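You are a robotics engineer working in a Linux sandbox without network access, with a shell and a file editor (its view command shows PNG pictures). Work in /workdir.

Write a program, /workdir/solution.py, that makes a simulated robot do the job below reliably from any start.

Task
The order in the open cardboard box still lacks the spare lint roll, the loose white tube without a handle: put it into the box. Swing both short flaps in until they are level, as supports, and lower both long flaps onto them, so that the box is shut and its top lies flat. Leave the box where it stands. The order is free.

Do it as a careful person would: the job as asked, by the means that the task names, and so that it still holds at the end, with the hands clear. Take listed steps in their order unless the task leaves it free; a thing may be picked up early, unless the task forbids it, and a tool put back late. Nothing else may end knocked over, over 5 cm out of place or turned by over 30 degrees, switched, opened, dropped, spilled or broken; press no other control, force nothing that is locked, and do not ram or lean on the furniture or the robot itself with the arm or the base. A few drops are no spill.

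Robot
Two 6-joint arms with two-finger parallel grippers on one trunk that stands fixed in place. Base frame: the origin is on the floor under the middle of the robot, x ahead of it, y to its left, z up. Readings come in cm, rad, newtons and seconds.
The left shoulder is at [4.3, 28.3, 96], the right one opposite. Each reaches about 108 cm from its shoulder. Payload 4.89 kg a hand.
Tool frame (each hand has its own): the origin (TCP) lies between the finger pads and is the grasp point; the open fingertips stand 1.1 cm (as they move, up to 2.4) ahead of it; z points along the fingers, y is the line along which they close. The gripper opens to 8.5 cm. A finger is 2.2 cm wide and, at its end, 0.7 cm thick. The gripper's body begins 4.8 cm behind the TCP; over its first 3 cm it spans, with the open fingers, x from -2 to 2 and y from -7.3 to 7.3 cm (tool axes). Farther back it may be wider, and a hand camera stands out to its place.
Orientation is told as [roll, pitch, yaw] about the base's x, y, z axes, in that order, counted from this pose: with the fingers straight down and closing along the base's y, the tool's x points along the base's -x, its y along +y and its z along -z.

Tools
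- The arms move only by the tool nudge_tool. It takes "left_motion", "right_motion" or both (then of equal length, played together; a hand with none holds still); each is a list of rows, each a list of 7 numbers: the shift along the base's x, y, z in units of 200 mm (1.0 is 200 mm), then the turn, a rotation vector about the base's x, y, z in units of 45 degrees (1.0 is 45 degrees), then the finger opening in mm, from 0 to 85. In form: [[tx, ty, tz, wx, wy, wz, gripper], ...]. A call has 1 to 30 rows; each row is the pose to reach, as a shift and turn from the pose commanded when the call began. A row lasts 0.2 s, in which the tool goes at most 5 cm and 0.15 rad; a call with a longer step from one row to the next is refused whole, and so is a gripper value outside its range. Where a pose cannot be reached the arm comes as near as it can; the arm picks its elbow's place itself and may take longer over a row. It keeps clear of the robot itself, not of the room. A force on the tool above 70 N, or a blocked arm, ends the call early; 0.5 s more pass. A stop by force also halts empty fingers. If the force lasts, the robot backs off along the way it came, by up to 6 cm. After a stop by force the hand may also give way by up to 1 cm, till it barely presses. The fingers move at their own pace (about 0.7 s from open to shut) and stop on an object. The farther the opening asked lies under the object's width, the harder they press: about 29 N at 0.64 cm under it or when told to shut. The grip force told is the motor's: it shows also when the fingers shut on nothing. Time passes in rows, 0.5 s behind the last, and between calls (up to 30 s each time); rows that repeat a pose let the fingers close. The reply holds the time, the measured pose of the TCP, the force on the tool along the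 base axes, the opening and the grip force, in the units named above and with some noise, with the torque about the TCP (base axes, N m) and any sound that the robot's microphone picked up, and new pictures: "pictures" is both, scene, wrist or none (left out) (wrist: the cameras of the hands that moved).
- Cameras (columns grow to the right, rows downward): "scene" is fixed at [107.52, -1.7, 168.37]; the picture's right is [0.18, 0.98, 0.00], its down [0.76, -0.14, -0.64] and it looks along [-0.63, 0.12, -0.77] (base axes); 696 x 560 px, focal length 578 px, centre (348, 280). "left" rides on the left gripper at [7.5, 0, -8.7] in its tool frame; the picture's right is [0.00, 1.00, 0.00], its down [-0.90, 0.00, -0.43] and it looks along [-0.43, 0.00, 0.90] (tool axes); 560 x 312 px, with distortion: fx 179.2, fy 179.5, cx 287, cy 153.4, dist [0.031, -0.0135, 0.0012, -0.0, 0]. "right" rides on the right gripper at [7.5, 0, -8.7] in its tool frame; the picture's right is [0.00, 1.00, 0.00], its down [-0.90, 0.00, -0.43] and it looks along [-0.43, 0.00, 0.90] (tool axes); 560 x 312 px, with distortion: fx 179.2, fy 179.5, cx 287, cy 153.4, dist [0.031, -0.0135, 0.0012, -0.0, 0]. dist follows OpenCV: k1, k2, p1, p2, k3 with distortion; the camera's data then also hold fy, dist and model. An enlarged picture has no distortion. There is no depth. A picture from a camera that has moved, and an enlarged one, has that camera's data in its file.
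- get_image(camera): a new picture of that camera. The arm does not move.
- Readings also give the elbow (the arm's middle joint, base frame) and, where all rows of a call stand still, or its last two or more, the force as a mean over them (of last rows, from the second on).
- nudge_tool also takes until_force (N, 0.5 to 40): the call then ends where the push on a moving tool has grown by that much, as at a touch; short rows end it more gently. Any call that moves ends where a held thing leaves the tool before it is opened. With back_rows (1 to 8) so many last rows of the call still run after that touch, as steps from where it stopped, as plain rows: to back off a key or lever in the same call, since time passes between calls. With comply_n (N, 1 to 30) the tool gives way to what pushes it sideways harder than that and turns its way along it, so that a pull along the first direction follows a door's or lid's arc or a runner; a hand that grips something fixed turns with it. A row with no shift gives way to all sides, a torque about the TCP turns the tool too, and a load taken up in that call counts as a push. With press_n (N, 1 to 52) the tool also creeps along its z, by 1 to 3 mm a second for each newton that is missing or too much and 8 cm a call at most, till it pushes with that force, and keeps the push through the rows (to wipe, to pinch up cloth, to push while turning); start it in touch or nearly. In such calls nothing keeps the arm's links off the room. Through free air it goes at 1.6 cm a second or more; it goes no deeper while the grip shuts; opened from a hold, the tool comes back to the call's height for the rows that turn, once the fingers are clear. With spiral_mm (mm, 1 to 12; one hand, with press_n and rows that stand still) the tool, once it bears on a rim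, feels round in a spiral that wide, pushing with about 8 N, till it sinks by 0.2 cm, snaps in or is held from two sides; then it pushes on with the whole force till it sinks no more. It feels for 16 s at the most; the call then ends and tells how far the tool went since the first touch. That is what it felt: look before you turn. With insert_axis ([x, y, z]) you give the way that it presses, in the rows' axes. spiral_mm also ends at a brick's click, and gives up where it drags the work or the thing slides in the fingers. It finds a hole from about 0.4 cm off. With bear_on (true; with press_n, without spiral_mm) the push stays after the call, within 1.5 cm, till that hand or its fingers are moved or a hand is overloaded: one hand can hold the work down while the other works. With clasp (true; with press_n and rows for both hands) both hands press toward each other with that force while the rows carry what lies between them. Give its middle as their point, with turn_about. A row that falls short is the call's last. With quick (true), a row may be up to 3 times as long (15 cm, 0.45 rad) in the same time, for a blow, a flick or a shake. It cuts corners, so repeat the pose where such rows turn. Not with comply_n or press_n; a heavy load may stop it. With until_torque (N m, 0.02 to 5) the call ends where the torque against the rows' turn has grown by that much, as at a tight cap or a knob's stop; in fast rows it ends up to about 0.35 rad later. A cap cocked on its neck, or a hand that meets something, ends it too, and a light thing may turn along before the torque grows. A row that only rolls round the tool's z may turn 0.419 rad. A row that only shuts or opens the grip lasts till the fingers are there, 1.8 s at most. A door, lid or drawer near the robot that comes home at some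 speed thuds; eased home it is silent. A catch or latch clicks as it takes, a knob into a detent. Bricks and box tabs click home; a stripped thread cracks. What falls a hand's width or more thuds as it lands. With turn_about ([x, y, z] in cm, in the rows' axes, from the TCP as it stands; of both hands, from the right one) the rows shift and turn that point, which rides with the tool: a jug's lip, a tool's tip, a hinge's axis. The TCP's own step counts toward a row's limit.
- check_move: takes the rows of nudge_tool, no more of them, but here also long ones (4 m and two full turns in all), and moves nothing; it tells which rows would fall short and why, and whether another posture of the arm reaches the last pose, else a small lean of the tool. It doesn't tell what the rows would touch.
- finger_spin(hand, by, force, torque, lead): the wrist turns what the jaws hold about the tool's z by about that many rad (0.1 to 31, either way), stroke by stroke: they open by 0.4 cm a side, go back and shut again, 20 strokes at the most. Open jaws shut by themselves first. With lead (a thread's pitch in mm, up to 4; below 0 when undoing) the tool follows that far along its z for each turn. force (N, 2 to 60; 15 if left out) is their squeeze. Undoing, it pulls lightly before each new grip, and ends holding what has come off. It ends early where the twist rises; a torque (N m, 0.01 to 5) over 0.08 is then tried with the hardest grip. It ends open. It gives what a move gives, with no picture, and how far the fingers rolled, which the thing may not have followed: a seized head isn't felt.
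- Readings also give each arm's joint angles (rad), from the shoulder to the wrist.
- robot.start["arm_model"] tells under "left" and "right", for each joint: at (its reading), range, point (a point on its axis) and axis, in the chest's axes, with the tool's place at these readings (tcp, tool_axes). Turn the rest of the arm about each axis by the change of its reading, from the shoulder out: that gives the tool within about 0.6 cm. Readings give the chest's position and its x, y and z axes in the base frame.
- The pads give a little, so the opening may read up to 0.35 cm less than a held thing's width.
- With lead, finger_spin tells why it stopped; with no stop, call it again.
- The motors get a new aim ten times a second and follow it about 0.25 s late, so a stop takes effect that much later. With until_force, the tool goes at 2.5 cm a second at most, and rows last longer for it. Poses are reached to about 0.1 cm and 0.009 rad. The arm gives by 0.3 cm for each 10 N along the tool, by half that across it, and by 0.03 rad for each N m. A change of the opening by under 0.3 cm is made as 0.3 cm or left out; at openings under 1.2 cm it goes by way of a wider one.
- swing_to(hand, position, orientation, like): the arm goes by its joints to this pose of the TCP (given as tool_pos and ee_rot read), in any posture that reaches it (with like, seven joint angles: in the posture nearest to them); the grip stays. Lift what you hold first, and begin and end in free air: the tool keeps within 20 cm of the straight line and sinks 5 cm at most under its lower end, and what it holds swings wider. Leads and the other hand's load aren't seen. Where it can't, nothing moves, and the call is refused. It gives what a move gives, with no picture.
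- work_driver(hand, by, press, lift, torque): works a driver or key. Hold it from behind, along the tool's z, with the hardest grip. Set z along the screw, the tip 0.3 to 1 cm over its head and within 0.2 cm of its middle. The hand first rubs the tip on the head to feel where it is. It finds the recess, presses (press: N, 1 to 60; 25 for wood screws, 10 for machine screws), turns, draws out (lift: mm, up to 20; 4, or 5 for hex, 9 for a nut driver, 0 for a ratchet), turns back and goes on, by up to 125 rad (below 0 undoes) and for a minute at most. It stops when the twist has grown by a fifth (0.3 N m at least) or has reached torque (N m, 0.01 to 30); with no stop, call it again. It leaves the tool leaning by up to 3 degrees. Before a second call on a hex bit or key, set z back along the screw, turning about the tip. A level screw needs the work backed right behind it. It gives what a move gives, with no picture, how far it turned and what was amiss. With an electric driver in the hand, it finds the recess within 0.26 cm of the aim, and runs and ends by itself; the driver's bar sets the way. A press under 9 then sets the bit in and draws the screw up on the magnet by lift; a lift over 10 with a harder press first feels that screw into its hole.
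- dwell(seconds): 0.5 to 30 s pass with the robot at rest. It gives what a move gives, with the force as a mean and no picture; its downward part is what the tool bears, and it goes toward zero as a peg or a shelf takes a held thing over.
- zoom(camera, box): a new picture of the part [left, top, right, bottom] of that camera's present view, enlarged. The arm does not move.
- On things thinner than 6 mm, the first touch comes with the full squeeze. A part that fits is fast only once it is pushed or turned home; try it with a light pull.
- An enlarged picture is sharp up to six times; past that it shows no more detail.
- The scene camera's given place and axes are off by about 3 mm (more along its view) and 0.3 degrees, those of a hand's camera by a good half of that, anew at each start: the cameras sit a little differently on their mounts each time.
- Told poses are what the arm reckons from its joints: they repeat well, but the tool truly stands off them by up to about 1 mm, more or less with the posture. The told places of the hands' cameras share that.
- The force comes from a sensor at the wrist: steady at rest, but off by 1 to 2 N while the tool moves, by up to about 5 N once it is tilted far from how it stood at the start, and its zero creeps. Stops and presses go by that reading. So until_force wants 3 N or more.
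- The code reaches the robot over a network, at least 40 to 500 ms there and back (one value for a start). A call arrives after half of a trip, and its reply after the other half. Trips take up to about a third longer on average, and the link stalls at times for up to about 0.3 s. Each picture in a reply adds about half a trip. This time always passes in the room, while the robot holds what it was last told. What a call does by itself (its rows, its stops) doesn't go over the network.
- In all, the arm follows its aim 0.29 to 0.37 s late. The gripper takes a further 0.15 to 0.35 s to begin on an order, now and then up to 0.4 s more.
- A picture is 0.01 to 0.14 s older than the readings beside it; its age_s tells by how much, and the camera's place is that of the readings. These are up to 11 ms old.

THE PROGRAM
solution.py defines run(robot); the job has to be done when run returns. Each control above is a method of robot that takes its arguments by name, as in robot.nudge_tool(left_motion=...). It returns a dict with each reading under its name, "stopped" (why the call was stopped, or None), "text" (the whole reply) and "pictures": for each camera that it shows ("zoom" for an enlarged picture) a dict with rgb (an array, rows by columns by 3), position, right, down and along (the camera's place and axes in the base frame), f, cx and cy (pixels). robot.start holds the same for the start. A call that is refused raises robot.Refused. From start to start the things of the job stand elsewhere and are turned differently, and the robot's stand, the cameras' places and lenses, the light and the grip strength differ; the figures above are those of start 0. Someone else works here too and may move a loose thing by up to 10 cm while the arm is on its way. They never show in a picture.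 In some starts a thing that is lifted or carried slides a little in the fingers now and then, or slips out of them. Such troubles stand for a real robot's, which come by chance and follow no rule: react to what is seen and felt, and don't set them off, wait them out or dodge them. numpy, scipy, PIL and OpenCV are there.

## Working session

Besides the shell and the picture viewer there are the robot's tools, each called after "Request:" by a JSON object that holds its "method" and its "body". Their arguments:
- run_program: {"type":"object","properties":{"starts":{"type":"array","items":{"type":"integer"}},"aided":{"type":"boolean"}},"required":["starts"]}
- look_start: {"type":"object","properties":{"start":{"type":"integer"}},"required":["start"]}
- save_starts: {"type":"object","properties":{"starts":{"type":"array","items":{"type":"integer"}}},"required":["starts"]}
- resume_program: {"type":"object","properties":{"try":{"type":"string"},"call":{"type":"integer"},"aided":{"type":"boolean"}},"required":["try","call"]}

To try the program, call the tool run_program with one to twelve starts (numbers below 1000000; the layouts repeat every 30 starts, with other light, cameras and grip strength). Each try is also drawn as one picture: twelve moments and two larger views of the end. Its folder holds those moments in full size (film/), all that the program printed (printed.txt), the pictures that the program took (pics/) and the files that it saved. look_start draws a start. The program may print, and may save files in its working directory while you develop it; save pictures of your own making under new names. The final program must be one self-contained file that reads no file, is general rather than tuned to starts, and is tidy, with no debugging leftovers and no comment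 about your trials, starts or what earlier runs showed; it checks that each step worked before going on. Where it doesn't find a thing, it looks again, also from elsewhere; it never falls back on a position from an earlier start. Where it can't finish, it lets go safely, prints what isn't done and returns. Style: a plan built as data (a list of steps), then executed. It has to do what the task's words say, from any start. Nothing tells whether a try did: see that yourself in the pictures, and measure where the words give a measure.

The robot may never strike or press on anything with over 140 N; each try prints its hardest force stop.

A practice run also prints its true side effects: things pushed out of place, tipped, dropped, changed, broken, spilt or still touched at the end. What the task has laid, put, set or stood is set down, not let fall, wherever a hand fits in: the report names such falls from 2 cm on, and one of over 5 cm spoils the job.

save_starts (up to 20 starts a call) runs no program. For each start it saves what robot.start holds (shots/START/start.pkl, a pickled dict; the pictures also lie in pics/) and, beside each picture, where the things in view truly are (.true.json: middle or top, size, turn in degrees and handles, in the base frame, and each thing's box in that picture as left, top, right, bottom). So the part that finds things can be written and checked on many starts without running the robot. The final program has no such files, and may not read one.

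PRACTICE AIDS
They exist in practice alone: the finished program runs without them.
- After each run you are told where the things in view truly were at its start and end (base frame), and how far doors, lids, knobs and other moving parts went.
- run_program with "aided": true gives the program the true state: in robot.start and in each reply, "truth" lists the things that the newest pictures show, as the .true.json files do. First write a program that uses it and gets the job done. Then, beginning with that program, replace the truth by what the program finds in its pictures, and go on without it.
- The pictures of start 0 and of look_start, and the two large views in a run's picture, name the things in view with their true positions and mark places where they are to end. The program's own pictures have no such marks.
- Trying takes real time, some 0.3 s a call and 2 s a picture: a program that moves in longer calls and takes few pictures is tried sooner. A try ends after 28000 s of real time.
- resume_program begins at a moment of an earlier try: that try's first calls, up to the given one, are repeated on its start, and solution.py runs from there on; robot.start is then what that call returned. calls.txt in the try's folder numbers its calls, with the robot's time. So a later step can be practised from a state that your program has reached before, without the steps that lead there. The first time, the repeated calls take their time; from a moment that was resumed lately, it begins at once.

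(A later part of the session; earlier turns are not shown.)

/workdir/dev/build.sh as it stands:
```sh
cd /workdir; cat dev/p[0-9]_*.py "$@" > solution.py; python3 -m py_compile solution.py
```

```bash
cd /workdir && sh dev/build.sh && wc -l solution.py && cat dev/p1_core.py dev/p2_view.py
```

```text
1095 solution.py
"""Puts the spare lint roll into the open carton and shuts the carton's four flaps.

Lengths are in cm and angles in degrees, in the robot's base frame, unless a name says otherwise.
"""
from dataclasses import dataclass, replace
from functools import cached_property
from itertools import product
from typing import Callable

import cv2
import numpy as np
from scipy import ndimage
from scipy.optimize import least_squares, minimize
from scipy.spatial.transform import Rotation

HANDS = ("left", "right")
CAMERAS = ("scene", *HANDS)
UP = np.array([0.0, 0.0, 1.0])
FINGERS_DOWN = np.diag([-1.0, 1.0, -1.0])
OPEN = 8.5            # widest opening of the fingers
TIP = 2.4             # shut fingertips ahead of the TCP
BOARD = 0.5           # thickness of the corrugated board
LEVEL = -90.0         # a flap's angle when shut; 0 is upright, above 0 it leans outward
ROLL_RADIUS = 2.35
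ROLL_BORE = 1.9
ROLL_LENGTH = 10.0
GRIP = 2 * ROLL_RADIUS - 0.7      # the opening that holds the card tube without crushing it
RELEASE = 2 * ROLL_RADIUS + 1.5


class Failure(Exception):
    """A step cannot be completed."""


def unit(vector):
    return vector / np.maximum(np.linalg.norm(vector, axis=-1, keepdims=True), 1e-9)


def turn(axis, degrees):
    return cv2.Rodrigues(np.radians(degrees) * np.asarray(axis, float))[0]


def heading(degrees):
    return np.array([np.cos(np.radians(degrees)), np.sin(np.radians(degrees)), 0.0])


def hand_axes(yaw=0.0, lean=0.0):
    """Tool axes with the fingers down, leaned about their closing line and turned by yaw."""
    return turn(UP, yaw) @ FINGERS_DOWN @ turn([0, 1, 0], lean)


# ---------------------------------------------------------------- the robot

class Arm:
    """Kinematics of one arm, and its shape as a set of balls."""

    LEAST_ELBOW_BEND = 0.35   # rad

    def __init__(self, start, hand):
        model = start["arm_model"][hand]
        origin, axes = np.array(start["chest position"]), np.array(start["chest axes"])
        self.rest = np.array(model["at"])
        self.limits = np.array(model["range"]).T
        self.points = origin + np.array(model["point"]) @ axes
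        self.axes = np.array(model["axis"]) @ axes
        self.tcp = origin + np.array(model["tcp"]) @ axes
        self.tool = (np.array(model["tool_axes"]) @ axes).T
        self.load = []        # balls that cover what the hand holds, in the tool's frame

    def forward(self, joints):
        """The joints' points and axes, the TCP and the tool's axes at these joint angles."""
        rotation, shift, points, axes = np.eye(3), np.zeros(3), [], []
        for point, axis, change in zip(self.points, self.axes, joints - self.rest):
            points.append(rotation @ point + shift)
            axes.append(rotation @ axis)
            rotation = rotation @ turn(axis, np.degrees(change))
            shift = points[-1] - rotation @ point
        return np.array(points), np.array(axes), rotation @ self.tcp + shift, rotation @ self.tool

    def inverse(self, position, tool):
        """Joint angles for a pose, or None where it is out of easy reach."""
        joints = self.rest
        for _ in range(30):
            points, axes, tcp, now = self.forward(joints)
            error = np.r_[position - tcp, 30 * Rotation.from_matrix(tool @ now.T).as_rotvec()]
            if np.linalg.norm(error) < 0.05:
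                return joints if joints[3] > self.LEAST_ELBOW_BEND else None
            jacobian = np.r_[np.cross(axes, tcp - points).T, 30 * axes.T]
            step = jacobian.T @ np.linalg.solve(jacobian @ jacobian.T + np.eye(6), error)
            joints = np.clip(joints + step / max(1.0, 2 * np.abs(step).max()), *self.limits)
        return None

    def balls(self, joints, gap):
        """Rows of x, y, z, radius that cover the arm and its hand."""
        points, _, tcp, tool = self.forward(np.asarray(joints))
        shoulder, elbow, wrist, bend = points[1], points[3], points[4], points[5]
        head = tcp + tool[:, 2] * ((bend - tcp) @ tool[:, 2])
        across = bend - wrist
        links = [(shoulder, elbow + across, 5.8), (elbow, wrist, 4.0),
                 (wrist - 0.16 * across, wrist, 6.5), (wrist, bend, 4.2), (bend, head, 4.2),
                 (head - 2 * tool[:, 2], tcp - 10 * tool[:, 2], 4.3)]
        rows = [[*centre, radius] for first, last, radius in links
                for centre in np.linspace(first, last, 2 + int(np.linalg.norm(last - first) / 2))]
        hand = [(8.0, 0, -9.8, 3.1), (-4.6, 0, -10.3, 3.3), (0, 0, -7.8, 3.6), *self.load]
        for side in (-1, 1):
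            pad, tip = side * (gap / 2 + 0.4), TIP - 1.3 * (gap / OPEN) ** 2
            hand += [(0, pad, tip - 0.9, 1.2), (0, pad, tip - 2.2, 1.3),
                     (0, pad + side * 0.6, tip - 3.8, 1.6), (0, pad + side * 1.2, tip - 5.5, 2.0),
                     (0, side * (3.8 + gap / 6), -6.3, 2.4)]
        return np.array(rows + [[*(tcp + tool @ ball[:3]), ball[3]] for ball in hand])

    def clearance(self, poses, gap, carton):
        """The least room between arm and carton over these poses; -inf if one is out of reach."""
        least = np.inf
        for position, tool in poses:
            joints = self.inverse(position, tool)
            if joints is None:
                return -np.inf
            balls = self.balls(joints, gap)
            least = min(least, (carton.distance(balls[:, :3]) - balls[:, 3]).min())
        return least


class Rig:
    """The robot, driven by absolute poses."""

    MOST_ROWS = 30

    def __init__(self, robot):
        self.robot = robot
        self.readings = dict(robot.start)
        self.arms = {hand: Arm(robot.start, hand) for hand in HANDS}
        self.opening = {hand: float(np.clip(self.gap(hand), 0, OPEN)) for hand in HANDS}

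    def position(self, hand):
        return np.array(self.readings[hand + "_tool_pos"], float)

    def tool(self, hand):
        return Rotation.from_euler("xyz", self.readings[hand + "_ee_rot"]).as_matrix() @ FINGERS_DOWN

    def pose(self, hand):
        return self.position(hand), self.tool(hand)

    def gap(self, hand):
        return self.readings[hand + "_finger_gap"]

    def holds(self, hand):
        return self.gap(hand) > GRIP + 0.08 and self.readings[hand + "_finger_force"] > 2.0

    def lost_load(self, hand):
        return bool(self.arms[hand].load) and not self.holds(hand)

    def play(self, hand, poses, **options):
        """Runs poses as rows and returns why they were stopped, or None."""
        for first in range(0, len(poses), self.MOST_ROWS):
            batch = poses[first:first + self.MOST_ROWS]
            origin, axes = self.position(hand), self.tool(hand)
            rows = [np.r_[(position - origin) / 20,
                          Rotation.from_matrix(tool @ axes.T).as_rotvec(degrees=True) / 45,
                          10 * self.opening[hand]].tolist()
                    for position, tool in batch]
            reply = self.robot.nudge_tool(**{hand + "_motion": rows}, **options)
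            self.readings.update(reply)
            if reply["stopped"]:
                return reply["stopped"]
            if np.linalg.norm(self.position(hand) - batch[-1][0]) > 1.0:
                raise Failure(f"the {hand} hand fell short of its goal")
        return None

    def move(self, hand, waypoints, step=4.0, **options):
        """Goes through the waypoints in straight lines and tells whether it got to the end."""
        return self.play(hand, trace([self.pose(hand), *waypoints], step), **options) is None

    def feel_down(self, hand, lowest):
        """Lowers the TCP slowly and tells whether it met the same support twice above `lowest`."""
        goal, touched_at = at_height(self.pose(hand), lowest), np.inf
        while not self.move(hand, [goal], 0.18, until_force=4.0) and not self.lost_load(hand):
            if touched_at - self.position(hand)[2] < 0.3:
                return True
            touched_at = self.position(hand)[2]
        return False

    def grip(self, hand, opening):
        self.opening[hand] = opening
        self.play(hand, [self.pose(hand)] * 4)

    def view(self, picture):
        balls = [self.arms[hand].balls(self.readings[hand + "_joint angles"], self.gap(hand))
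                 for hand in HANDS]
        return View(picture, np.vstack(balls))

    def look(self, cameras=CAMERAS):
        views = []
        for camera in cameras:
            reply = self.robot.get_image(camera=camera)
            views.append(self.view(reply["pictures"][camera]))
        return views


def trace(waypoints, step, turn_step=7.0):
    """Closely spaced poses along the waypoints, the first left out; the wrist never winds round."""
    poses = []
    for first, last in zip(waypoints, waypoints[1:]):
        begin, end = (Rotation.from_matrix(tool @ FINGERS_DOWN).as_rotvec(degrees=True)
                      for _, tool in (first, last))
        count = 1 + int(max(np.linalg.norm(last[0] - first[0]) / step,
                            np.linalg.norm(end - begin) / turn_step))
        poses += [(position, turn(swing, 1.0) @ FINGERS_DOWN) for position, swing
                  in zip(np.linspace(first[0], last[0], count + 1), np.linspace(begin, end, count + 1))][1:]
    return poses


def raised(pose, by):
    return pose[0] + UP * by, pose[1]


def backed(pose, by):
    return pose[0] - pose[1][:, 2] * by, pose[1]


def at_height(pose, height):
    return raised(pose, height - pose[0][2])


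# ---------------------------------------------------------------- the things

@dataclass(frozen=True)
class Panel:
    """A wall or flap: it reaches `half` both ways along its hinge and `length` away from it."""
    hinge: np.ndarray
    along: np.ndarray
    away: np.ndarray
    half: float
    length: float

    def point(self, along, away):
        """A point by its fractions: -1 to 1 along the hinge, 0 to 1 away from it."""
        return self.hinge + self.along * self.half * along + self.away * self.length * away


@dataclass(frozen=True)
class Carton:
    """Sides 0 and 2 bear the long flaps, 1 and 3 the short ones; side 0 faces along `yaw`.

    The default measures are the carton's nominal ones, from which the fit to the pictures begins.
    """
    x: float = 0.0
    y: float = 0.0
    rim: float = 0.0
    yaw: float = 0.0
    width: float = 31.4
    length: float = 40.4
    depth: float = 21.2
    flap_length: float = 15.6
    angles: tuple = (5.0, 5.0, 5.0, 5.0)

    @property
    def middle(self):
        return np.array([self.x, self.y, self.rim])

    @property
    def table(self):
        return self.rim - self.depth

    @property
    def top(self):
        return self.rim + self.flap_length

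    def outward(self, side):
        return heading(self.yaw + 90 * side)

    def wall(self, side):
        short = side % 2
        span, reach = (self.width, self.length) if short else (self.length, self.width)
        hinge = self.middle + self.outward(side) * reach / 2 - UP * BOARD * short
        return Panel(hinge, self.outward(side + 1), -UP, span / 2, hinge[2] - self.table)

    def flap(self, side):
        angle = np.radians(self.angles[side])
        wall = self.wall(side)
        away = self.outward(side) * np.sin(angle) + UP * np.cos(angle)
        return replace(wall, away=away, half=wall.half - BOARD / 2, length=self.flap_length)

    def placed(self, middle, yaw):
        return replace(self, x=middle[0], y=middle[1], rim=middle[2], yaw=yaw)

    def with_flap(self, side, angle):
        return replace(self, angles=self.angles[:side] + (angle,) + self.angles[side + 1:])

    @cached_property
    def panels(self):
        return [part(side) for side in range(4) for part in (self.wall, self.flap)]

    def distance(self, points):
        """How far each point is from the nearest wall or flap."""
        distances = []
        for panel in self.panels:
            offset = points - panel.hinge
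            nearest = (np.outer(np.clip(offset @ panel.along, -panel.half, panel.half), panel.along)
                       + np.outer(np.clip(offset @ panel.away, 0, panel.length), panel.away))
            distances.append(np.linalg.norm(offset - nearest, axis=1))
        return np.min(distances, axis=0)

    def surrounds(self, points, margin=0.0):
        """Whether each point lies within the walls, seen from above."""
        offset = points - self.middle
        return ((np.abs(offset @ self.outward(0)) < self.width / 2 + margin)
                & (np.abs(offset @ self.outward(1)) < self.length / 2 + margin))

    def hides(self, eye, points):
        """Whether a wall or flap stands between the eye and each point."""
        rays = points - eye
        just_short = 1 - 1.0 / np.linalg.norm(rays, axis=-1)
        hidden = np.zeros(points.shape[:-1], bool)
        for panel in self.panels:
            normal, offset = np.cross(panel.along, panel.away), eye - panel.hinge
            share = -(offset @ normal) / (rays @ normal + 1e-9)
            along = offset @ panel.along + share * (rays @ panel.along)
            away = offset @ panel.away + share * (rays @ panel.away)
            hidden |= ((share > 0) & (share < just_short) & (np.abs(along) < panel.half)
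                       & (away > 0) & (away < panel.length))
        return hidden


@dataclass(frozen=True)
class Roll:
    centre: np.ndarray
    axis: np.ndarray

    @property
    def upright(self):
        return bool(abs(self.axis[2]) > 0.7)

    @property
    def half_height(self):
        return ROLL_LENGTH / 2 if self.upright else ROLL_RADIUS

    @property
    def foot(self):
        return self.centre - UP * self.half_height

    def shift_from(self, other, sight=UP):
        """How far its ends lie from another sighting's, across a line of sight; lengthwise counts less."""
        offset = self.centre - other.centre
        offset = offset - sight * (offset @ sight)
        swing = np.linalg.norm(np.cross(self.axis, other.axis)) * ROLL_LENGTH / 2
        return np.linalg.norm(offset - 0.6 * self.axis * (offset @ self.axis)) + swing

    def agrees_with(self, other):
        return bool(self.shift_from(other) < 3.0 and abs(self.centre[2] - other.centre[2]) < 4.0)


# ---------------------------------------------------------------- seeing

class View:
    """One picture, freed of distortion, with its camera and the part that the robot leaves free."""

    DIRECTIONS = 16

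    def __init__(self, picture, robot_balls):
        self.eye = np.array(picture["position"], float)
        self.axes = np.array([picture["right"], picture["down"], picture["along"]], float)
        self.focal = np.array([picture["f"], picture.get("fy", picture["f"])], float)
        self.centre = np.array([picture["cx"], picture["cy"]], float) - 0.5
        rgb = np.asarray(picture["rgb"], np.float32)
        free = np.ones(rgb.shape[:2], np.uint8)
        if picture.get("dist") is not None:
            matrix = np.diag([*self.focal, 1.0])
            matrix[:2, 2] = self.centre
            rgb, free = (cv2.undistort(image, matrix, np.array(picture["dist"], float))
                         for image in (rgb, free))
        self.colour = np.log(cv2.GaussianBlur(rgb, (0, 0), 0.8) + 12)
        free[self.covered_by(robot_balls, free.shape)] = 0
        self.free = cv2.erode(free, np.ones((5, 5), np.uint8), borderValue=0) > 0

    def covered_by(self, balls, shape):
        pixels = np.dstack(np.meshgrid(np.arange(shape[1]), np.arange(shape[0])))
        rays = unit(np.dstack([(pixels - self.centre) / self.focal, np.ones(shape)])) @ self.axes
        rays, covered = rays.reshape(-1, 3), np.zeros(shape[0] * shape[1], bool)
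        for *centre, radius in balls:
            distance = np.linalg.norm(centre - self.eye)
            if distance > radius:
                covered |= rays @ (centre - self.eye) > np.sqrt(distance ** 2 - radius ** 2)
        return covered.reshape(shape)

    def project(self, points):
        """The points' pixels, and the pixels to a cm there."""
        local = (points - self.eye) @ self.axes.T
        depth = np.maximum(local[..., 2:], 0.01)
        return self.centre + self.focal * local[..., :2] / depth, self.focal[0] / depth[..., 0]

    def index(self, pixels):
        columns = np.clip(pixels[..., 0] + 0.5, 0, self.free.shape[1] - 1).astype(int)
        rows = np.clip(pixels[..., 1] + 0.5, 0, self.free.shape[0] - 1).astype(int)
        return rows, columns

    def shows(self, points, carton):
        return self.free[self.index(self.project(points)[0])] & ~carton.hides(self.eye, points)

    def read(self, image, points):
        return sample(image, self.project(points)[0])

    @cached_property
    def tint(self):
        """How far each pixel is from grey, allowing for the warmth of indoor light."""
        return np.ptp(self.colour - np.float32([0.05, 0.0, -0.05]), axis=2)

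    @cached_property
    def whiteness(self):
        return self.colour.min(axis=2) - self.tint

    @cached_property
    def edge_distances(self):
        """For each direction, each pixel's distance from a long edge that runs that way."""
        dx, dy = (cv2.Sobel(self.colour, cv2.CV_32F, *order) for order in ((1, 0), (0, 1)))
        edges = cv2.Canny(np.int16(1000 * dx), np.int16(1000 * dy), 200, 450, L2gradient=True) > 0
        xx, xy, yy = (cv2.GaussianBlur((a * b).sum(axis=2), (0, 0), 2.0)
                      for a, b in ((dx, dx), (dx, dy), (dy, dy)))
        course = np.arctan2(2 * xy, xx - yy) / 2 + np.pi / 2
        maps = []
        for angle in np.arange(self.DIRECTIONS) * np.pi / self.DIRECTIONS:
            chosen = edges & self.free & (np.abs(np.sin(course - angle)) < 0.2)
            _, labels, stats, _ = cv2.connectedComponentsWithStats(np.uint8(chosen))
            chosen &= stats[labels, cv2.CC_STAT_AREA] >= 10
            maps.append(cv2.distanceTransform(np.uint8(~chosen), cv2.DIST_L2, 3))
        return np.minimum(maps, 1000)

    def edge_evidence(self, points, direction):
        """Near 1 where the picture shows an edge through a point along that direction."""
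        pixels, scale = self.project(points)
        run = self.project(points + direction)[0] - pixels
        kind = np.rint(np.arctan2(run[..., 1], run[..., 0]) / np.pi * self.DIRECTIONS).astype(int)
        rows, columns = self.index(pixels)
        miss = self.edge_distances[kind % self.DIRECTIONS, rows, columns] / scale
        return np.where(self.free[rows, columns], np.exp(-(miss / 1.5) ** 2), 0.3)


def sample(image, pixels):
    return ndimage.map_coordinates(image, [pixels[..., 1], pixels[..., 0]], order=1, mode="nearest")


def peaks(scored, apart, count):
    """The best of (score, place, thing) whose places lie at least `apart` from each other."""
    kept = []
    for _, place, thing in sorted(scored, key=lambda entry: -entry[0]):
        if all(np.linalg.norm(place - other) >= apart for other, _ in kept):
            kept.append((place, thing))
            if len(kept) == count:
                break
    return [thing for _, thing in kept]
```

```bash
cd /workdir && cat dev/p3_carton.py dev/p4_roll.py
```

```text
# ---------------------------------------------------------------- finding the carton

CARTON_SUPPORT = 0.5      # the least share of its borders that a found carton shows


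def carton_guesses(views, like, yaws):
    """Coarse places at which the views show the hinges and the flaps' free edges of such a carton."""
    cell, scored = 2.0, []
    across, heights = np.arange(-60, 61, cell), np.arange(76, 128, cell)
    lattice = np.stack(np.meshgrid(across, across, heights, indexing="ij"), axis=-1)
    nominal = like.placed(np.zeros(3), 0.0)
    for yaw in yaws:
        grid = lattice @ turn(UP, yaw).T + [60.0, 0.0, 0.0]
        score = np.zeros(grid.shape[:-1])
        for kind in (0, 1):
            evidence = sum(view.edge_evidence(grid, heading(yaw + 90 - 90 * kind)) for view in views)
            lines = ndimage.uniform_filter1d(evidence, int(nominal.flap(kind).half / cell) * 2 + 1,
                                             axis=1 - kind, mode="constant")
            for side, away in product((kind, kind + 2), (0, 1)):
                offset = nominal.flap(side).point(0, away) / cell
                score += (1 + away) * ndimage.shift(lines, -offset, order=1)
        for _ in range(3):
            best = np.unravel_index(score.argmax(), score.shape)
            scored.append((score[best], np.r_[grid[best], yaw / 4], like.placed(grid[best], yaw)))
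            score[np.linalg.norm(grid - grid[best], axis=-1) < 4] = 0
    return peaks(scored, 4.0, 5)


def edge_pieces(panels):
    """Both ends of short pieces along the panels' borders."""
    corners = np.array([[panel.point(*corner) for corner in ((-1, 0), (-1, 1), (1, 1), (1, 0))]
                        for panel in panels])
    first, last = corners.reshape(-1, 1, 3), np.roll(corners, -1, axis=1).reshape(-1, 1, 3)
    marks = first + (last - first) * np.linspace(0.03, 0.97, 7)[:, None]
    return np.stack([marks[:, :-1], marks[:, 1:]], axis=2).reshape(-1, 2, 3)


def match_edges(view, carton, pieces, reach):
    """Looks to either side of each piece, up to `reach` cm, for an edge in the picture.

    Returns which pieces are in view, which found an edge, its pixel, and the pieces' normals.
    """
    ends, scale = view.project(pieces)
    run = ends[:, 1] - ends[:, 0]
    normals = unit(run)[:, ::-1] * [1, -1]
    seen = view.shows(pieces, carton).all(axis=1) & (np.linalg.norm(run, axis=1) > 4)
    offsets = np.arange(-16.0, 17.0)
    stations = ends[:, :1] + run[:, None] * np.linspace(0, 1, 9)[:, None]
    pixels = stations[:, :, None] + normals[:, None, None] * offsets[:, None]
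    profiles = np.array([sample(view.colour[..., channel], pixels) for channel in range(3)])
    low, high = np.percentile(np.gradient(profiles, axis=3), [25, 75], axis=2)
    slope = np.maximum(low, -high).max(axis=0)
    span = np.maximum(reach * scale.mean(axis=1), 1.5)[:, None]
    crests = (slope == ndimage.maximum_filter1d(slope, 3)) & (slope > 0.02) & (np.abs(offsets) <= span)
    merit = crests * np.minimum(slope, 0.1) * np.exp(-(offsets / span) ** 2)
    found = ends.mean(axis=1) + normals * offsets[merit.argmax(axis=1), None]
    return seen, seen & crests.any(axis=1), found, normals


def edge_support(views, carton, pieces=None, reach=0.4):
    """The share of the carton's visible borders, or of these pieces, that lie on pictured edges."""
    pieces = edge_pieces(carton.panels) if pieces is None else pieces
    matches = [match_edges(view, carton, pieces, reach) for view in views]
    return sum(match[1].sum() for match in matches) / (3 + sum(match[0].sum() for match in matches))


def fit_carton(views, carton, leeway):
    """Moves the carton's model onto the edges; `leeway` is how far each measure is in doubt."""
    def build(values):
        return Carton(*values[:8], tuple(values[8:]))

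    def misses(values):
        middles = edge_pieces(build(values).panels).mean(axis=1)
        parts = [((view.project(middles)[0] - found) * normals).sum(axis=1)[hit]
                 for view, (_, hit, found, normals) in zip(views, matches)]
        return np.concatenate(parts + [(values - prior) / leeway])

    prior = values = np.array([carton.x, carton.y, carton.rim, carton.yaw, carton.width,
                               carton.length, carton.depth, carton.flap_length, *carton.angles])
    for reach in (2.0, 1.2, 0.7, 0.5):
        pieces = edge_pieces(carton.panels)
        matches = [match_edges(view, carton, pieces, reach) for view in views]
        values = least_squares(misses, values, loss="soft_l1", max_nfev=6).x
        carton = build(values)
    return carton


FIT_SHIFT = np.array([3, 3, 0.002, 6] + [0.002] * 4 + [0.01] * 4)
FIT_PLACE = np.array([3, 3, 3, 6] + [0.02] * 4 + [1] * 4)
FIT_ALL = np.array([3, 3, 3, 6] + [0.2] * 4 + [5] * 4)


def find_carton(views, like, yaws):
    """Where the views show such a carton, or None."""
    fits = [fit_carton(views, guess, FIT_PLACE) for guess in carton_guesses(views, like, yaws)]
    best = max(fits, key=lambda fit: edge_support(views, fit))
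    return best if edge_support(views, best) > CARTON_SUPPORT else None


def flap_angle(views, carton, side):
    """A flap's angle: the known one, unless the views clearly show it at another."""
    def support_at(angle):
        trial = carton.with_flap(side, angle)
        one_end, free_edge, other_end, _ = np.split(edge_pieces([trial.flap(side)]), 4)
        return edge_support(views, trial, np.vstack([one_end, free_edge, free_edge, other_end]), 0.9)

    known, angles = carton.angles[side], np.arange(LEVEL, 61, 2)
    support = ndimage.uniform_filter1d([support_at(angle) for angle in angles], 3)
    clearly_other = support.max() > support[np.abs(angles - known) < 7].max() + 0.22
    return angles[support.argmax()] if clearly_other else known


# ---------------------------------------------------------------- finding the roll

FROM_AFAR = (0.66, 0.55)
FROM_CLOSE = (0.78, 0.60)
ONCE_CONFIRMED = 0.45


def roll_likeness(view, carton, centres, axes):
    """How well each pose of a white, hollow tube explains the view, and how much of it is in view."""
    centres, toward = centres[:, None], (view.eye - centres)[:, None]
    axes = axes[:, None] * np.copysign(1, (toward * axes[:, None]).sum(axis=2, keepdims=True))
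    level = toward - axes * (toward * axes).sum(axis=2, keepdims=True)
    near = unit(level)
    aside = np.cross(axes, near)
    graze = np.arccos(np.minimum(ROLL_RADIUS / np.linalg.norm(level, axis=2, keepdims=True), 1))

    def surface(angles, radius, height):
        return centres + axes * height + radius * (near * np.cos(angles) + aside * np.sin(angles))

    def grey(points):
        return np.clip((0.48 - view.read(view.tint, points)) / 0.22, 0, 1)

    def contrast(bright, dark):
        seen = view.shows(bright, carton) & view.free[view.index(view.project(dark)[0])]
        step = view.read(view.whiteness, bright) - view.read(view.whiteness, dark)
        merit = np.maximum(np.tanh(step / 0.4), -0.2) * grey(bright)
        return (merit * seen).sum(axis=1), seen.sum(axis=1)

    half, wall = ROLL_LENGTH / 2, (ROLL_RADIUS + ROLL_BORE) / 2
    blur = np.maximum(0.25, 1.3 / view.project(centres)[1])[..., None]
    inner, outer = ROLL_RADIUS - blur, ROLL_RADIUS + blur
    mouth = np.pi + (np.pi - graze) * np.linspace(-0.8, 0.8, 7)[:, None]
    foot = graze * np.linspace(-0.6, 0.6, 7)[:, None]
    heights = np.linspace(-0.8, 0.8, 7)[:, None] * half
    circle = np.linspace(0, 2 * np.pi, 12, endpoint=False)[:, None]
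    merits, counts = np.swapaxes([
        contrast(surface(mouth, wall, half - blur / 2), surface(mouth, outer, half + blur)),
        contrast(surface(foot, inner, blur - half), surface(foot, outer, -blur - half)),
        contrast(surface(graze, inner, heights), surface(graze, outer, heights)),
        contrast(surface(-graze, inner, heights), surface(-graze, outer, heights))], 0, 1)
    outline = merits.sum(axis=0) / np.maximum(counts.sum(axis=0), 1)
    merit, count = contrast(surface(circle, wall, half), surface(circle, ROLL_BORE - 1.5 * blur, half))
    bore_share = np.clip((unit(toward - axes * half) * axes).sum(axis=2)[:, 0] - 0.35, 0, 0.45)
    body = np.hstack([surface(graze * part, ROLL_RADIUS, heights) for part in (-0.3, 0, 0.3)])
    shown = view.shows(body, carton)
    stained = ((1 - grey(body)) * shown).sum(axis=1) / np.maximum(shown.sum(axis=1), 1)
    likeness = (1 - bore_share) * outline + bore_share * merit / np.maximum(count, 1)
    return likeness * (1 - stained), counts.sum(axis=0) / 28


def roll_scores(views, carton, centres, axes):
    """The likeness over all views, lowered for poses of which little is in view."""
    likeness, seen = np.swapaxes([roll_likeness(view, carton, centres, axes) for view in views], 0, 1)
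    return (likeness * seen).sum(axis=0) / np.maximum(seen.sum(axis=0), 0.8)


def fit_roll(views, carton, roll):
    """The best pose near a guess, and its score."""
    bearing = np.degrees(np.arctan2(roll.axis[1], roll.axis[0]))
    moves = np.array(list(product(*[(0, -1, 1)] * 3, (0,) if roll.upright else (0, -8, 8))))
    best = np.r_[roll.centre, bearing]
    for size in (0.6, 0.6, 0.4, 0.3, 0.2, 0.2, 0.1, 0.1):
        trials = best + size * moves
        axes = np.array([UP if roll.upright else heading(trial[3]) for trial in trials])
        scores = roll_scores(views, carton, trials[:, :3], axes)
        pick = (scores - 0.01 * (trials[:, 2] - roll.centre[2]) ** 2).argmax()
        best = trials[pick]
    return Roll(best[:3], axes[pick]), scores[pick]


def stands_out(views, carton, centres, height):
    """A quick test: whether each point looks grey, and whiter than much of the ground around it."""
    ground = centres[:, None] + np.array([heading(a) for a in range(0, 360, 45)]) * 6.5 - UP * height
    votes = np.zeros(len(centres))
    for view in views:
        here, around = (view.index(view.project(points)[0]) for points in (centres, ground))
        whiter = (view.whiteness[here][:, None] > view.whiteness[around] + 0.2).mean(axis=1) > 0.3
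        votes += view.shows(centres, carton) * np.where(view.tint[here] < 0.4, whiter, -0.6)
    return votes > 0


def roll_candidates(views, carton, feet):
    """Fitted poses, with their scores, of a roll that stands or lies on one of the points `feet`."""
    feet = feet[stands_out(views, carton, feet + UP * 1.5, 1.5)]
    fits = []
    for height, axes in ((ROLL_LENGTH / 2, [UP]), (ROLL_RADIUS, [heading(a) for a in range(0, 180, 15)])):
        centres, scored = feet + UP * height, []
        for axis in axes:
            scores = roll_scores(views, carton, centres, np.tile(axis, (len(centres), 1)))
            scored += [(scores[i], centres[i], Roll(centres[i], axis)) for i in np.flatnonzero(scores > 0.2)]
        fits += [fit_roll(views, carton, guess) for guess in peaks(scored, 4.0, 3)]
    return fits


def patch(middle, half_x, half_y, cell):
    """Level points around a middle."""
    steps = product(np.arange(-half_x, half_x + 0.1, cell), np.arange(-half_y, half_y + 0.1, cell), [0])
    return middle + np.array(list(steps))


def resting_places(carton, points):
    """Where the roll could rest, over these points: on the table, in the carton, on a shut flap."""
    inside, outside = carton.surrounds(points, -2.0), ~carton.surrounds(points, 2.0)
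    floor = points * [1, 1, 0]
    on_top = floor[inside] + UP * (carton.rim - BOARD / 2)
    return np.vstack([floor[outside] + UP * carton.table, floor[inside] + UP * (carton.table + 2.0),
                      on_top[carton.distance(on_top) < BOARD]])


def find_rolls(views, carton, points, needed, expected=None, confirmed=False):
    """What may be the roll over these points: the `expected` sighting first, then the likeliest.

    `needed` holds the least scores of a lying and an upright roll; a confirmed sighting needs less.
    """
    fits = roll_candidates(views, carton, resting_places(carton, points))
    if expected:
        fits.append(fit_roll(views, carton, expected))
    ranked = []
    for roll, score in fits:
        agrees = expected is not None and roll.agrees_with(expected)
        margin = score - (ONCE_CONFIRMED if agrees and confirmed else needed[roll.upright])
        if margin > 0:
            ranked.append((agrees + margin, roll))
    return [roll for _, roll in sorted(ranked, key=lambda entry: -entry[0])]
```

```bash
cd /workdir && cat dev/p5_plan.py
```

```text
# ---------------------------------------------------------------- planning motions

ROOMY = 2.5           # more clearance than this is not sought
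TIGHT = 0.4           # less clearance than this is avoided
GRAZING = -1.0        # the balls overstate a fingertip's thickness by about this much


def plan_route(arm, first, last, gap, carton):
    """Waypoints from one pose to another: up, across and down, no higher than the carton demands."""
    needed = min(ROOMY, arm.clearance([first], gap, carton), arm.clearance([last], gap, carton))
    levels = (carton.table + ROLL_LENGTH + 6, carton.rim + 12, carton.top + 7, carton.top + 13)
    for leave, arrive in sorted(product(levels, levels), key=sum):
        way = [at_height(first, max(leave, first[0][2])), at_height(last, max(arrive, last[0][2])), last]
        if arm.clearance(trace([first, *way], 3.0), gap, carton) > max(needed, 0.0) - 0.3:
            return way
    return None


def plan_push(arms, carton, side):
    """The hand, and the poses that bring its shut fingertips behind a flap and swing it level."""
    hinge, outward = carton.wall(side).hinge, carton.outward(side)
    overlap, half_finger = 3.5, 1.2

    def tip(angle):
        sin, cos = np.sin(np.radians(angle)), np.cos(np.radians(angle))
        if angle > 0:
            return hinge + (outward * sin + UP * cos) * carton.flap_length + outward * half_finger - UP * overlap
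        on_face = hinge + (outward * sin + UP * cos) * (carton.flap_length - overlap)
        return on_face + outward * half_finger * cos - UP * BOARD / 2 * sin

    arc = [tip(angle) for angle in np.linspace(max(carton.angles[side], 5.0), LEVEL, 14)]
    behind = arc[0] + outward * 3.5
    tips = [np.r_[behind[:2], carton.top + 3.5], behind, *arc]
    nearest_first = sorted(arms, key=lambda hand: np.linalg.norm(arms[hand].points[0] - behind))
    for lean, hand in product((0, -10, -20, -30), nearest_first):
        tool = hand_axes(0, lean)
        poses = [(point - tool[:, 2] * TIP + UP * half_finger * abs(tool[2, 0]), tool) for point in tips]
        if all(arms[hand].inverse(*pose) is not None for pose in poses):
            return hand, poses
    raise Failure("neither hand reaches the flap")


def grasp_options(roll):
    """Ways to grip the roll, as (cost, pose, opening); the tilted ones reach it beside a wall."""
    if roll.upright:
        point = roll.centre + UP * (ROLL_LENGTH / 2 - 2.0)
        for yaw, lean in product((0, -45, 45, -90, 90), (0, -10, 10, -20, 20, -30)):
            yield abs(yaw) / 200 + abs(lean) / 15, (point, hand_axes(yaw, lean)), OPEN
        return
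    bearing = np.degrees(np.arctan2(roll.axis[1], roll.axis[0])) % 180
    yaws = [yaw for yaw in (bearing, bearing - 180) if abs(yaw) < 135]
    slants = [(tilt, 0) for tilt in range(-44, 45, 11)] + [(0, -20), (0, 20)]
    for yaw, (tilt, lean), along in product(yaws, slants, (0, -2.5, 2.5)):
        tool = turn(roll.axis, tilt) @ hand_axes(yaw, lean)
        point = roll.centre + roll.axis * along - tool[:, 2] * (0.5 + abs(tilt) / 27)
        yield abs(yaw) / 200 + abs(tilt + lean) / 15 + abs(along) / 4, (point, tool), 6.7 - abs(tilt) / 40


def plan_grasp(arm, carton, roll):
    """The pose and the opening with which to come at the roll, or None where no hand fits."""
    best, best_merit = None, -np.inf
    for cost, pose, opening in sorted(grasp_options(roll), key=lambda option: option[0]):
        if ROOMY - cost < best_merit:
            break
        room = min(ROOMY, arm.clearance([backed(pose, by) for by in (0, 5, 10, 16)], opening, carton))
        merit = room - cost - 5 * max(0.0, TIGHT - room)
        if room > GRAZING and merit > best_merit:
            best, best_merit = (pose, opening), merit
    return best


def plan_delivery(arm, carton, side, lean, hang):
    """Waypoints in over the shut flap on `side`, ending above the spot that leaves the arm most room.

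    `hang` is how far the roll reaches below the TCP. Gives None where the arm does not fit in.
    """
    def way(values):
        inward, across, yaw = values
        tool = hand_axes(yaw, lean)
        above = carton.middle + UP * (hang + 4.0)
        spot = carton.middle - carton.outward(side) * inward + carton.outward(side + 1) * across
        return [(above + carton.outward(side) * (carton.length / 2 + 12), tool), (above, tool),
                (spot + UP * max(0.0, 8.0 - hang), tool)]

    def room(values):
        _, above, spot = way(values)
        descent = trace([spot, at_height(spot, carton.table + 2.0 + hang)], 4.0)
        return max(arm.clearance([above, spot, *descent], RELEASE, carton), -10.0)

    def cost(values):
        return abs(values[2]) / 200 - room(values)

    coarse = np.array(min(product((3, 5, 7), (-3, 0, 3, 6), range(-135, 136, 45)), key=cost), float)
    best = minimize(cost, coarse, method="Nelder-Mead", bounds=[(1, 7), (-8, 8), (-135, 135)], options={
        "initial_simplex": np.vstack([coarse, coarse - np.diag([1, 1.5, 15])]), "maxfev": 40}).x
    return way(best) if room(best) > TIGHT + abs(lean) / 15 else None
```

```bash
cd /workdir && cat dev/p6_job.py
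```

```text
# ---------------------------------------------------------------- the job

class Job:
    """What is known of the carton and the roll, and the actions that the plan's steps name."""

    def __init__(self, robot):
        self.rig = Rig(robot)
        self.carton = None
        self.entry = None         # the short side over which the roll is brought in
        self.packer = None        # the hand that brings it
        self.hang = None          # how far the held roll reaches below the TCP
        self.mistaken = []        # sightings that proved not to be the roll

    # ---- getting about

    def travel(self, hand, goal):
        """Goes to a pose clear of the carton; tells False if the held roll was lost on the way."""
        rig = self.rig
        gap = max(rig.gap(hand), rig.opening[hand])
        way = plan_route(rig.arms[hand], rig.pose(hand), goal, gap, self.carton)
        if way is None:
            raise Failure(f"the {hand} hand has no clear way")
        return self.follow(hand, way)

    def follow(self, hand, way):
        arrived = self.rig.move(hand, way, 3.0 if self.rig.arms[hand].load else 4.0)
        if self.rig.lost_load(hand):
            return False
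        if not arrived:
            raise Failure(f"something stopped the {hand} arm")
        return True

    def lookout(self, hand, ahead=-14.0, aside=34.0):
        """Sends the shut hand to a place high beside the carton, by default out of the other's way."""
        offset = [ahead, aside if hand == "left" else -aside, self.carton.flap_length + 16]
        goal = self.carton.middle + offset, hand_axes()
        self.rig.opening[hand] = 0.0
        if np.linalg.norm(self.rig.position(hand) - goal[0]) > 2.0:
            self.travel(hand, goal)

    # ---- the carton

    def locate_carton(self):
        rig = self.rig
        views = [rig.view(rig.robot.start["pictures"][camera]) for camera in CAMERAS]
        for shift in ([0, 0, 6], [8, 0, 0], None):
            self.carton = find_carton(views, Carton(), range(-90, 90, 6))
            if self.carton:
                break
            if shift is None:
                raise Failure("no open carton is to be seen")
            for hand in HANDS:
                rig.opening[hand] = 0.0
                rig.move(hand, [(rig.position(hand) + shift, hand_axes())])
            views = rig.look()
        for hand in HANDS:
            self.lookout(hand)
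        views += rig.look(HANDS)
        self.read_flaps(views)
        self.carton = fit_carton(views[1:], self.carton, FIT_ALL)

    def inspect_carton(self):
        """Brings the carton's place and its flaps' angles up to date, with both hands out of the way."""
        for hand in HANDS:
            self.lookout(hand)
        views, known = self.rig.look(), self.carton
        seen = fit_carton(views[1:], known, FIT_SHIFT)
        if edge_support(views, seen) < CARTON_SUPPORT:
            found = find_carton(views, known, known.yaw + np.arange(-42, 43, 6))
            if found:
                seen = fit_carton(views[1:], known.placed([found.x, found.y, known.rim], found.yaw), FIT_SHIFT)
        if edge_support(views[1:], seen) > edge_support(views[1:], known) + 0.12:
            self.carton = known.placed([seen.x, seen.y, known.rim], seen.yaw)
        self.read_flaps(views)

    def read_flaps(self, views):
        """Notes the angles of the flaps that no long flap covers."""
        for side in range(4):
            if side % 2 == 0 or LEVEL not in self.carton.angles[::2]:
                self.carton = self.carton.with_flap(side, flap_angle(views, self.carton, side))

    def shut_flap(self, side):
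        """Done once the flap is felt to rest at the rim and is not seen to rise again."""
        if side % 2 == 0 and self.carton.angles[1::2] != (LEVEL, LEVEL):
            raise Failure("the short flaps are not both level")
        for force in (4.5, 5.5, 7.0, 9.0):
            rests = self.push_flap(side, force)
            self.inspect_carton()
            if rests and self.carton.angles[side] == LEVEL:
                return
        raise Failure("the flap does not come to rest level")

    def push_flap(self, side, force):
        """Swings a flap in with at most this force (N) and tells whether it then rests at the rim."""
        rig, carton = self.rig, self.carton
        hand, poses = plan_push(rig.arms, carton, side)
        level = poses[-1][0][2]
        tolerance = 0.6 if LEVEL in carton.angles else 1.5
        self.travel(hand, poses[0])
        swung = rig.move(hand, poses[1:-1] + [raised(poses[-1], 1.5)], 2.0, until_force=force)
        touched = swung and rig.feel_down(hand, level - tolerance - 0.5)
        error = rig.position(hand)[2] - level
        rests = touched and abs(error) < tolerance
        if rests:
            self.carton = replace(carton, rim=carton.rim + error).with_flap(side, LEVEL)
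        rig.move(hand, [at_height(rig.pose(hand), level + 8 if rests else poses[0][0][2])])
        return rests

    # ---- the roll

    def locate_roll(self):
        roll = self.search()
        if roll is None:
            raise Failure("the roll is nowhere to be seen")
        self.entry = max((1, 3), key=lambda side: self.carton.outward(side) @ (roll.centre - self.carton.middle))
        self.packer = "left" if self.carton.outward(self.entry)[1] > 0 else "right"

    def search(self):
        """The likeliest sighting of the roll, looking from one place after another; or None."""
        area = patch(self.carton.middle * [1, 0, 0], 30, 78, 1.0)
        for place, hand in [((), None), *product(((-14, 8), (-12, 58), (8, 36)), HANDS)]:
            for other in sorted(HANDS, key=lambda name: name == hand):
                self.lookout(other, *(place if other == hand else ()))
            views = self.rig.look([hand] if hand else CAMERAS)
            for roll in find_rolls(views, self.carton, area, FROM_AFAR):
                if self.within_reach(roll) and not any(roll.agrees_with(other) for other in self.mistaken):
                    for other in HANDS:
                        self.lookout(other)
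                    return roll
        return None

    def within_reach(self, roll):
        hands = [self.packer] if self.packer and not self.in_carton(roll) else HANDS
        return any(self.rig.arms[hand].inverse(roll.centre + UP * 10, hand_axes()) is not None for hand in hands)

    def look_near(self, point, expected=None, confirmed=False):
        """The roll as the packing hand's camera shows it around a point, or None."""
        views = self.rig.look([self.packer])
        rolls = find_rolls(views, self.carton, patch(point, 16, 16, 0.7), FROM_CLOSE, expected, confirmed)
        return rolls[0] if rolls else None

    def in_carton(self, roll):
        return self.carton.surrounds(roll.centre) and roll.centre[2] + roll.half_height < self.carton.rim - 1

    def pack_roll(self):
        left_inside = False
        for _ in range(8):
            roll = self.search()
            if self.in_carton(roll) if roll else left_inside:
                return
            if roll is None:
                raise Failure("the roll is nowhere to be seen")
            if self.take(roll):
                left_inside, seen_inside = self.deliver()
                if seen_inside:
                    return
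            self.inspect_carton()
        raise Failure("the roll could not be held and brought in")

    def take(self, roll):
        """Comes at the roll in stages, looking anew at each, and tells whether it got hold of it."""
        rig, hand = self.rig, self.packer
        stages = ((16.0, 3.0), (6.5, 1.2), (0.0, 0.9))    # distance from the grasp, shift put up with
        stage, confirmed, missed = 0, False, None
        for _ in range(12):
            plan = plan_grasp(rig.arms[hand], self.carton, roll)
            if plan is None:
                break
            (grasp, rig.opening[hand]), (distance, tolerance) = plan, stages[stage]
            position, tool = goal = backed(grasp, distance)
            if stage == 0:
                self.travel(hand, goal)
            else:
                rig.move(hand, [backed(grasp, stages[stage - 1][0]), goal], 0.5, until_force=5.0)
            seen = self.look_near(roll.centre, roll, confirmed)
            if seen is None and stage == 0:
                seen = self.look_from_aside(roll)
                if seen is None:
                    break
            elif seen is None:
                # Missed twice at a place where the look between showed it: the grip has to tell.
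                seen, missed = roll if missed and roll.agrees_with(missed) else None, roll
            steady = (np.linalg.norm(rig.position(hand) - position) < 1.5
                      and seen is not None and seen.shift_from(roll, tool[:, 2]) < tolerance)
            if steady and distance == 0 and self.grip_roll(roll):
                return True
            if steady and distance > 0:
                stage += 1
            elif stage > 0:
                self.let_go()
                stage = 0
            if seen:
                roll, confirmed = seen, seen.agrees_with(roll)
        if not confirmed:
            self.mistaken.append(roll)
        self.let_go()
        return False

    def look_from_aside(self, roll):
        """A second close look at a sighting, from another angle; None if that does not show it either."""
        pose = roll.centre + self.carton.outward(self.entry) * 10 + UP * 22, hand_axes()
        if self.rig.arms[self.packer].clearance([pose], OPEN, self.carton) < ROOMY:
            return None
        self.travel(self.packer, pose)
        return self.look_near(roll.centre, roll)

    def grip_roll(self, roll):
        """Shuts the fingers gently and tells whether they hold the roll."""
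        rig, hand = self.rig, self.packer
        rig.grip(hand, GRIP)
        if not rig.holds(hand):
            return False
        position, tool = rig.pose(hand)
        self.hang = position[2] - roll.foot[2]
        rig.arms[hand].load = [(*((roll.centre + roll.axis * along - position) @ tool), 2.7)
                               for along in (-3, 0, 3)]
        return True

    def deliver(self):
        """Sets the held roll down in the carton; tells whether it left the hand there, and is seen there."""
        rig, hand, carton = self.rig, self.packer, self.carton
        position, tool = rig.pose(hand)
        lean = np.degrees(np.arcsin(tool[2, 0]))
        way = plan_delivery(rig.arms[hand], carton, self.entry, lean, self.hang)
        if way is None:
            self.set_aside()
            return False, False
        gate, above, spot = way
        lifted = backed((position, tool), 4.0)
        carried = (self.follow(hand, [lifted, at_height(lifted, gate[0][2])])
                   and self.travel(hand, above if carton.surrounds(position) else gate)
                   and self.follow(hand, [above, spot]))
        if carried:
            supported = rig.feel_down(hand, carton.table + self.hang - 1.0)
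            if rig.holds(hand) and not (supported and rig.position(hand)[2] < carton.rim - 6.0):
                self.set_aside()
                return False, False
        opening = at_height(rig.pose(hand), carton.rim)[0]
        self.let_go()
        if not carton.surrounds(opening) or carton.distance(opening[None])[0] < 2.0:
            return False, False
        self.follow(hand, [at_height(rig.pose(hand), max(spot[0][2], rig.position(hand)[2])), above])
        seen = self.look_near(carton.middle)
        self.follow(hand, [gate] if carried else [])
        return True, seen is not None and self.in_carton(seen)

    def set_aside(self):
        """Sets the held roll down on the table beside the carton, where it can be gripped afresh."""
        rig, hand, carton = self.rig, self.packer, self.carton
        place = carton.wall(self.entry).point(0, 1) + carton.outward(self.entry) * 15 + UP * self.hang
        if self.travel(hand, (place + UP * 3.0, rig.tool(hand))):
            rig.feel_down(hand, place[2] - 1.0)
        self.let_go()

    def let_go(self):
        """Opens the packing hand and draws it back off the roll."""
        rig, hand = self.rig, self.packer
        over_carton = self.carton.surrounds(rig.position(hand))
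        if rig.lost_load(hand):
            print(f"The roll slipped from the fingers over the {'carton' if over_carton else 'table'}.")
        rig.grip(hand, max(RELEASE, rig.opening[hand]))
        rig.arms[hand].load = []
        if rig.position(hand)[2] < self.carton.rim:
            draw = raised if over_carton else backed
            rig.move(hand, [draw(rig.pose(hand), 6.0)], 1.5)

    def withdraw(self):
        """Sets down a roll that is still held and moves both hands away."""
        if self.packer and self.rig.arms[self.packer].load:
            self.set_aside()
        for hand in HANDS if self.carton else ():
            self.lookout(hand)


@dataclass(frozen=True)
class Step:
    words: str
    action: Callable[[Job], None]


PLAN = [
    Step("find the carton", Job.locate_carton),
    Step("find the spare lint roll", Job.locate_roll),
    Step("swing in the short flap beside the roll", lambda job: job.shut_flap(job.entry)),
    Step("put the roll into the carton", Job.pack_roll),
    Step("look the carton over", Job.inspect_carton),
    Step("swing in the other short flap", lambda job: job.shut_flap(4 - job.entry)),
    Step("lower the far long flap", lambda job: job.shut_flap(0)),
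    Step("lower the near long flap", lambda job: job.shut_flap(2)),
    Step("move the hands clear", Job.withdraw),
]


def run(robot):
    job = Job(robot)
    for index, step in enumerate(PLAN):
        try:
            step.action(job)
        except (Failure, robot.Refused) as reason:
            print(f"Stopped: {reason}.")
            print("Not done:", "; ".join(rest.words for rest in PLAN[index:]))
            try:
                job.withdraw()
            except (Failure, robot.Refused) as hindrance:
                print(f"The hands could not be moved clear: {hindrance}.")
            return
    print("Done: the roll is in the carton and all four flaps lie level.")
```

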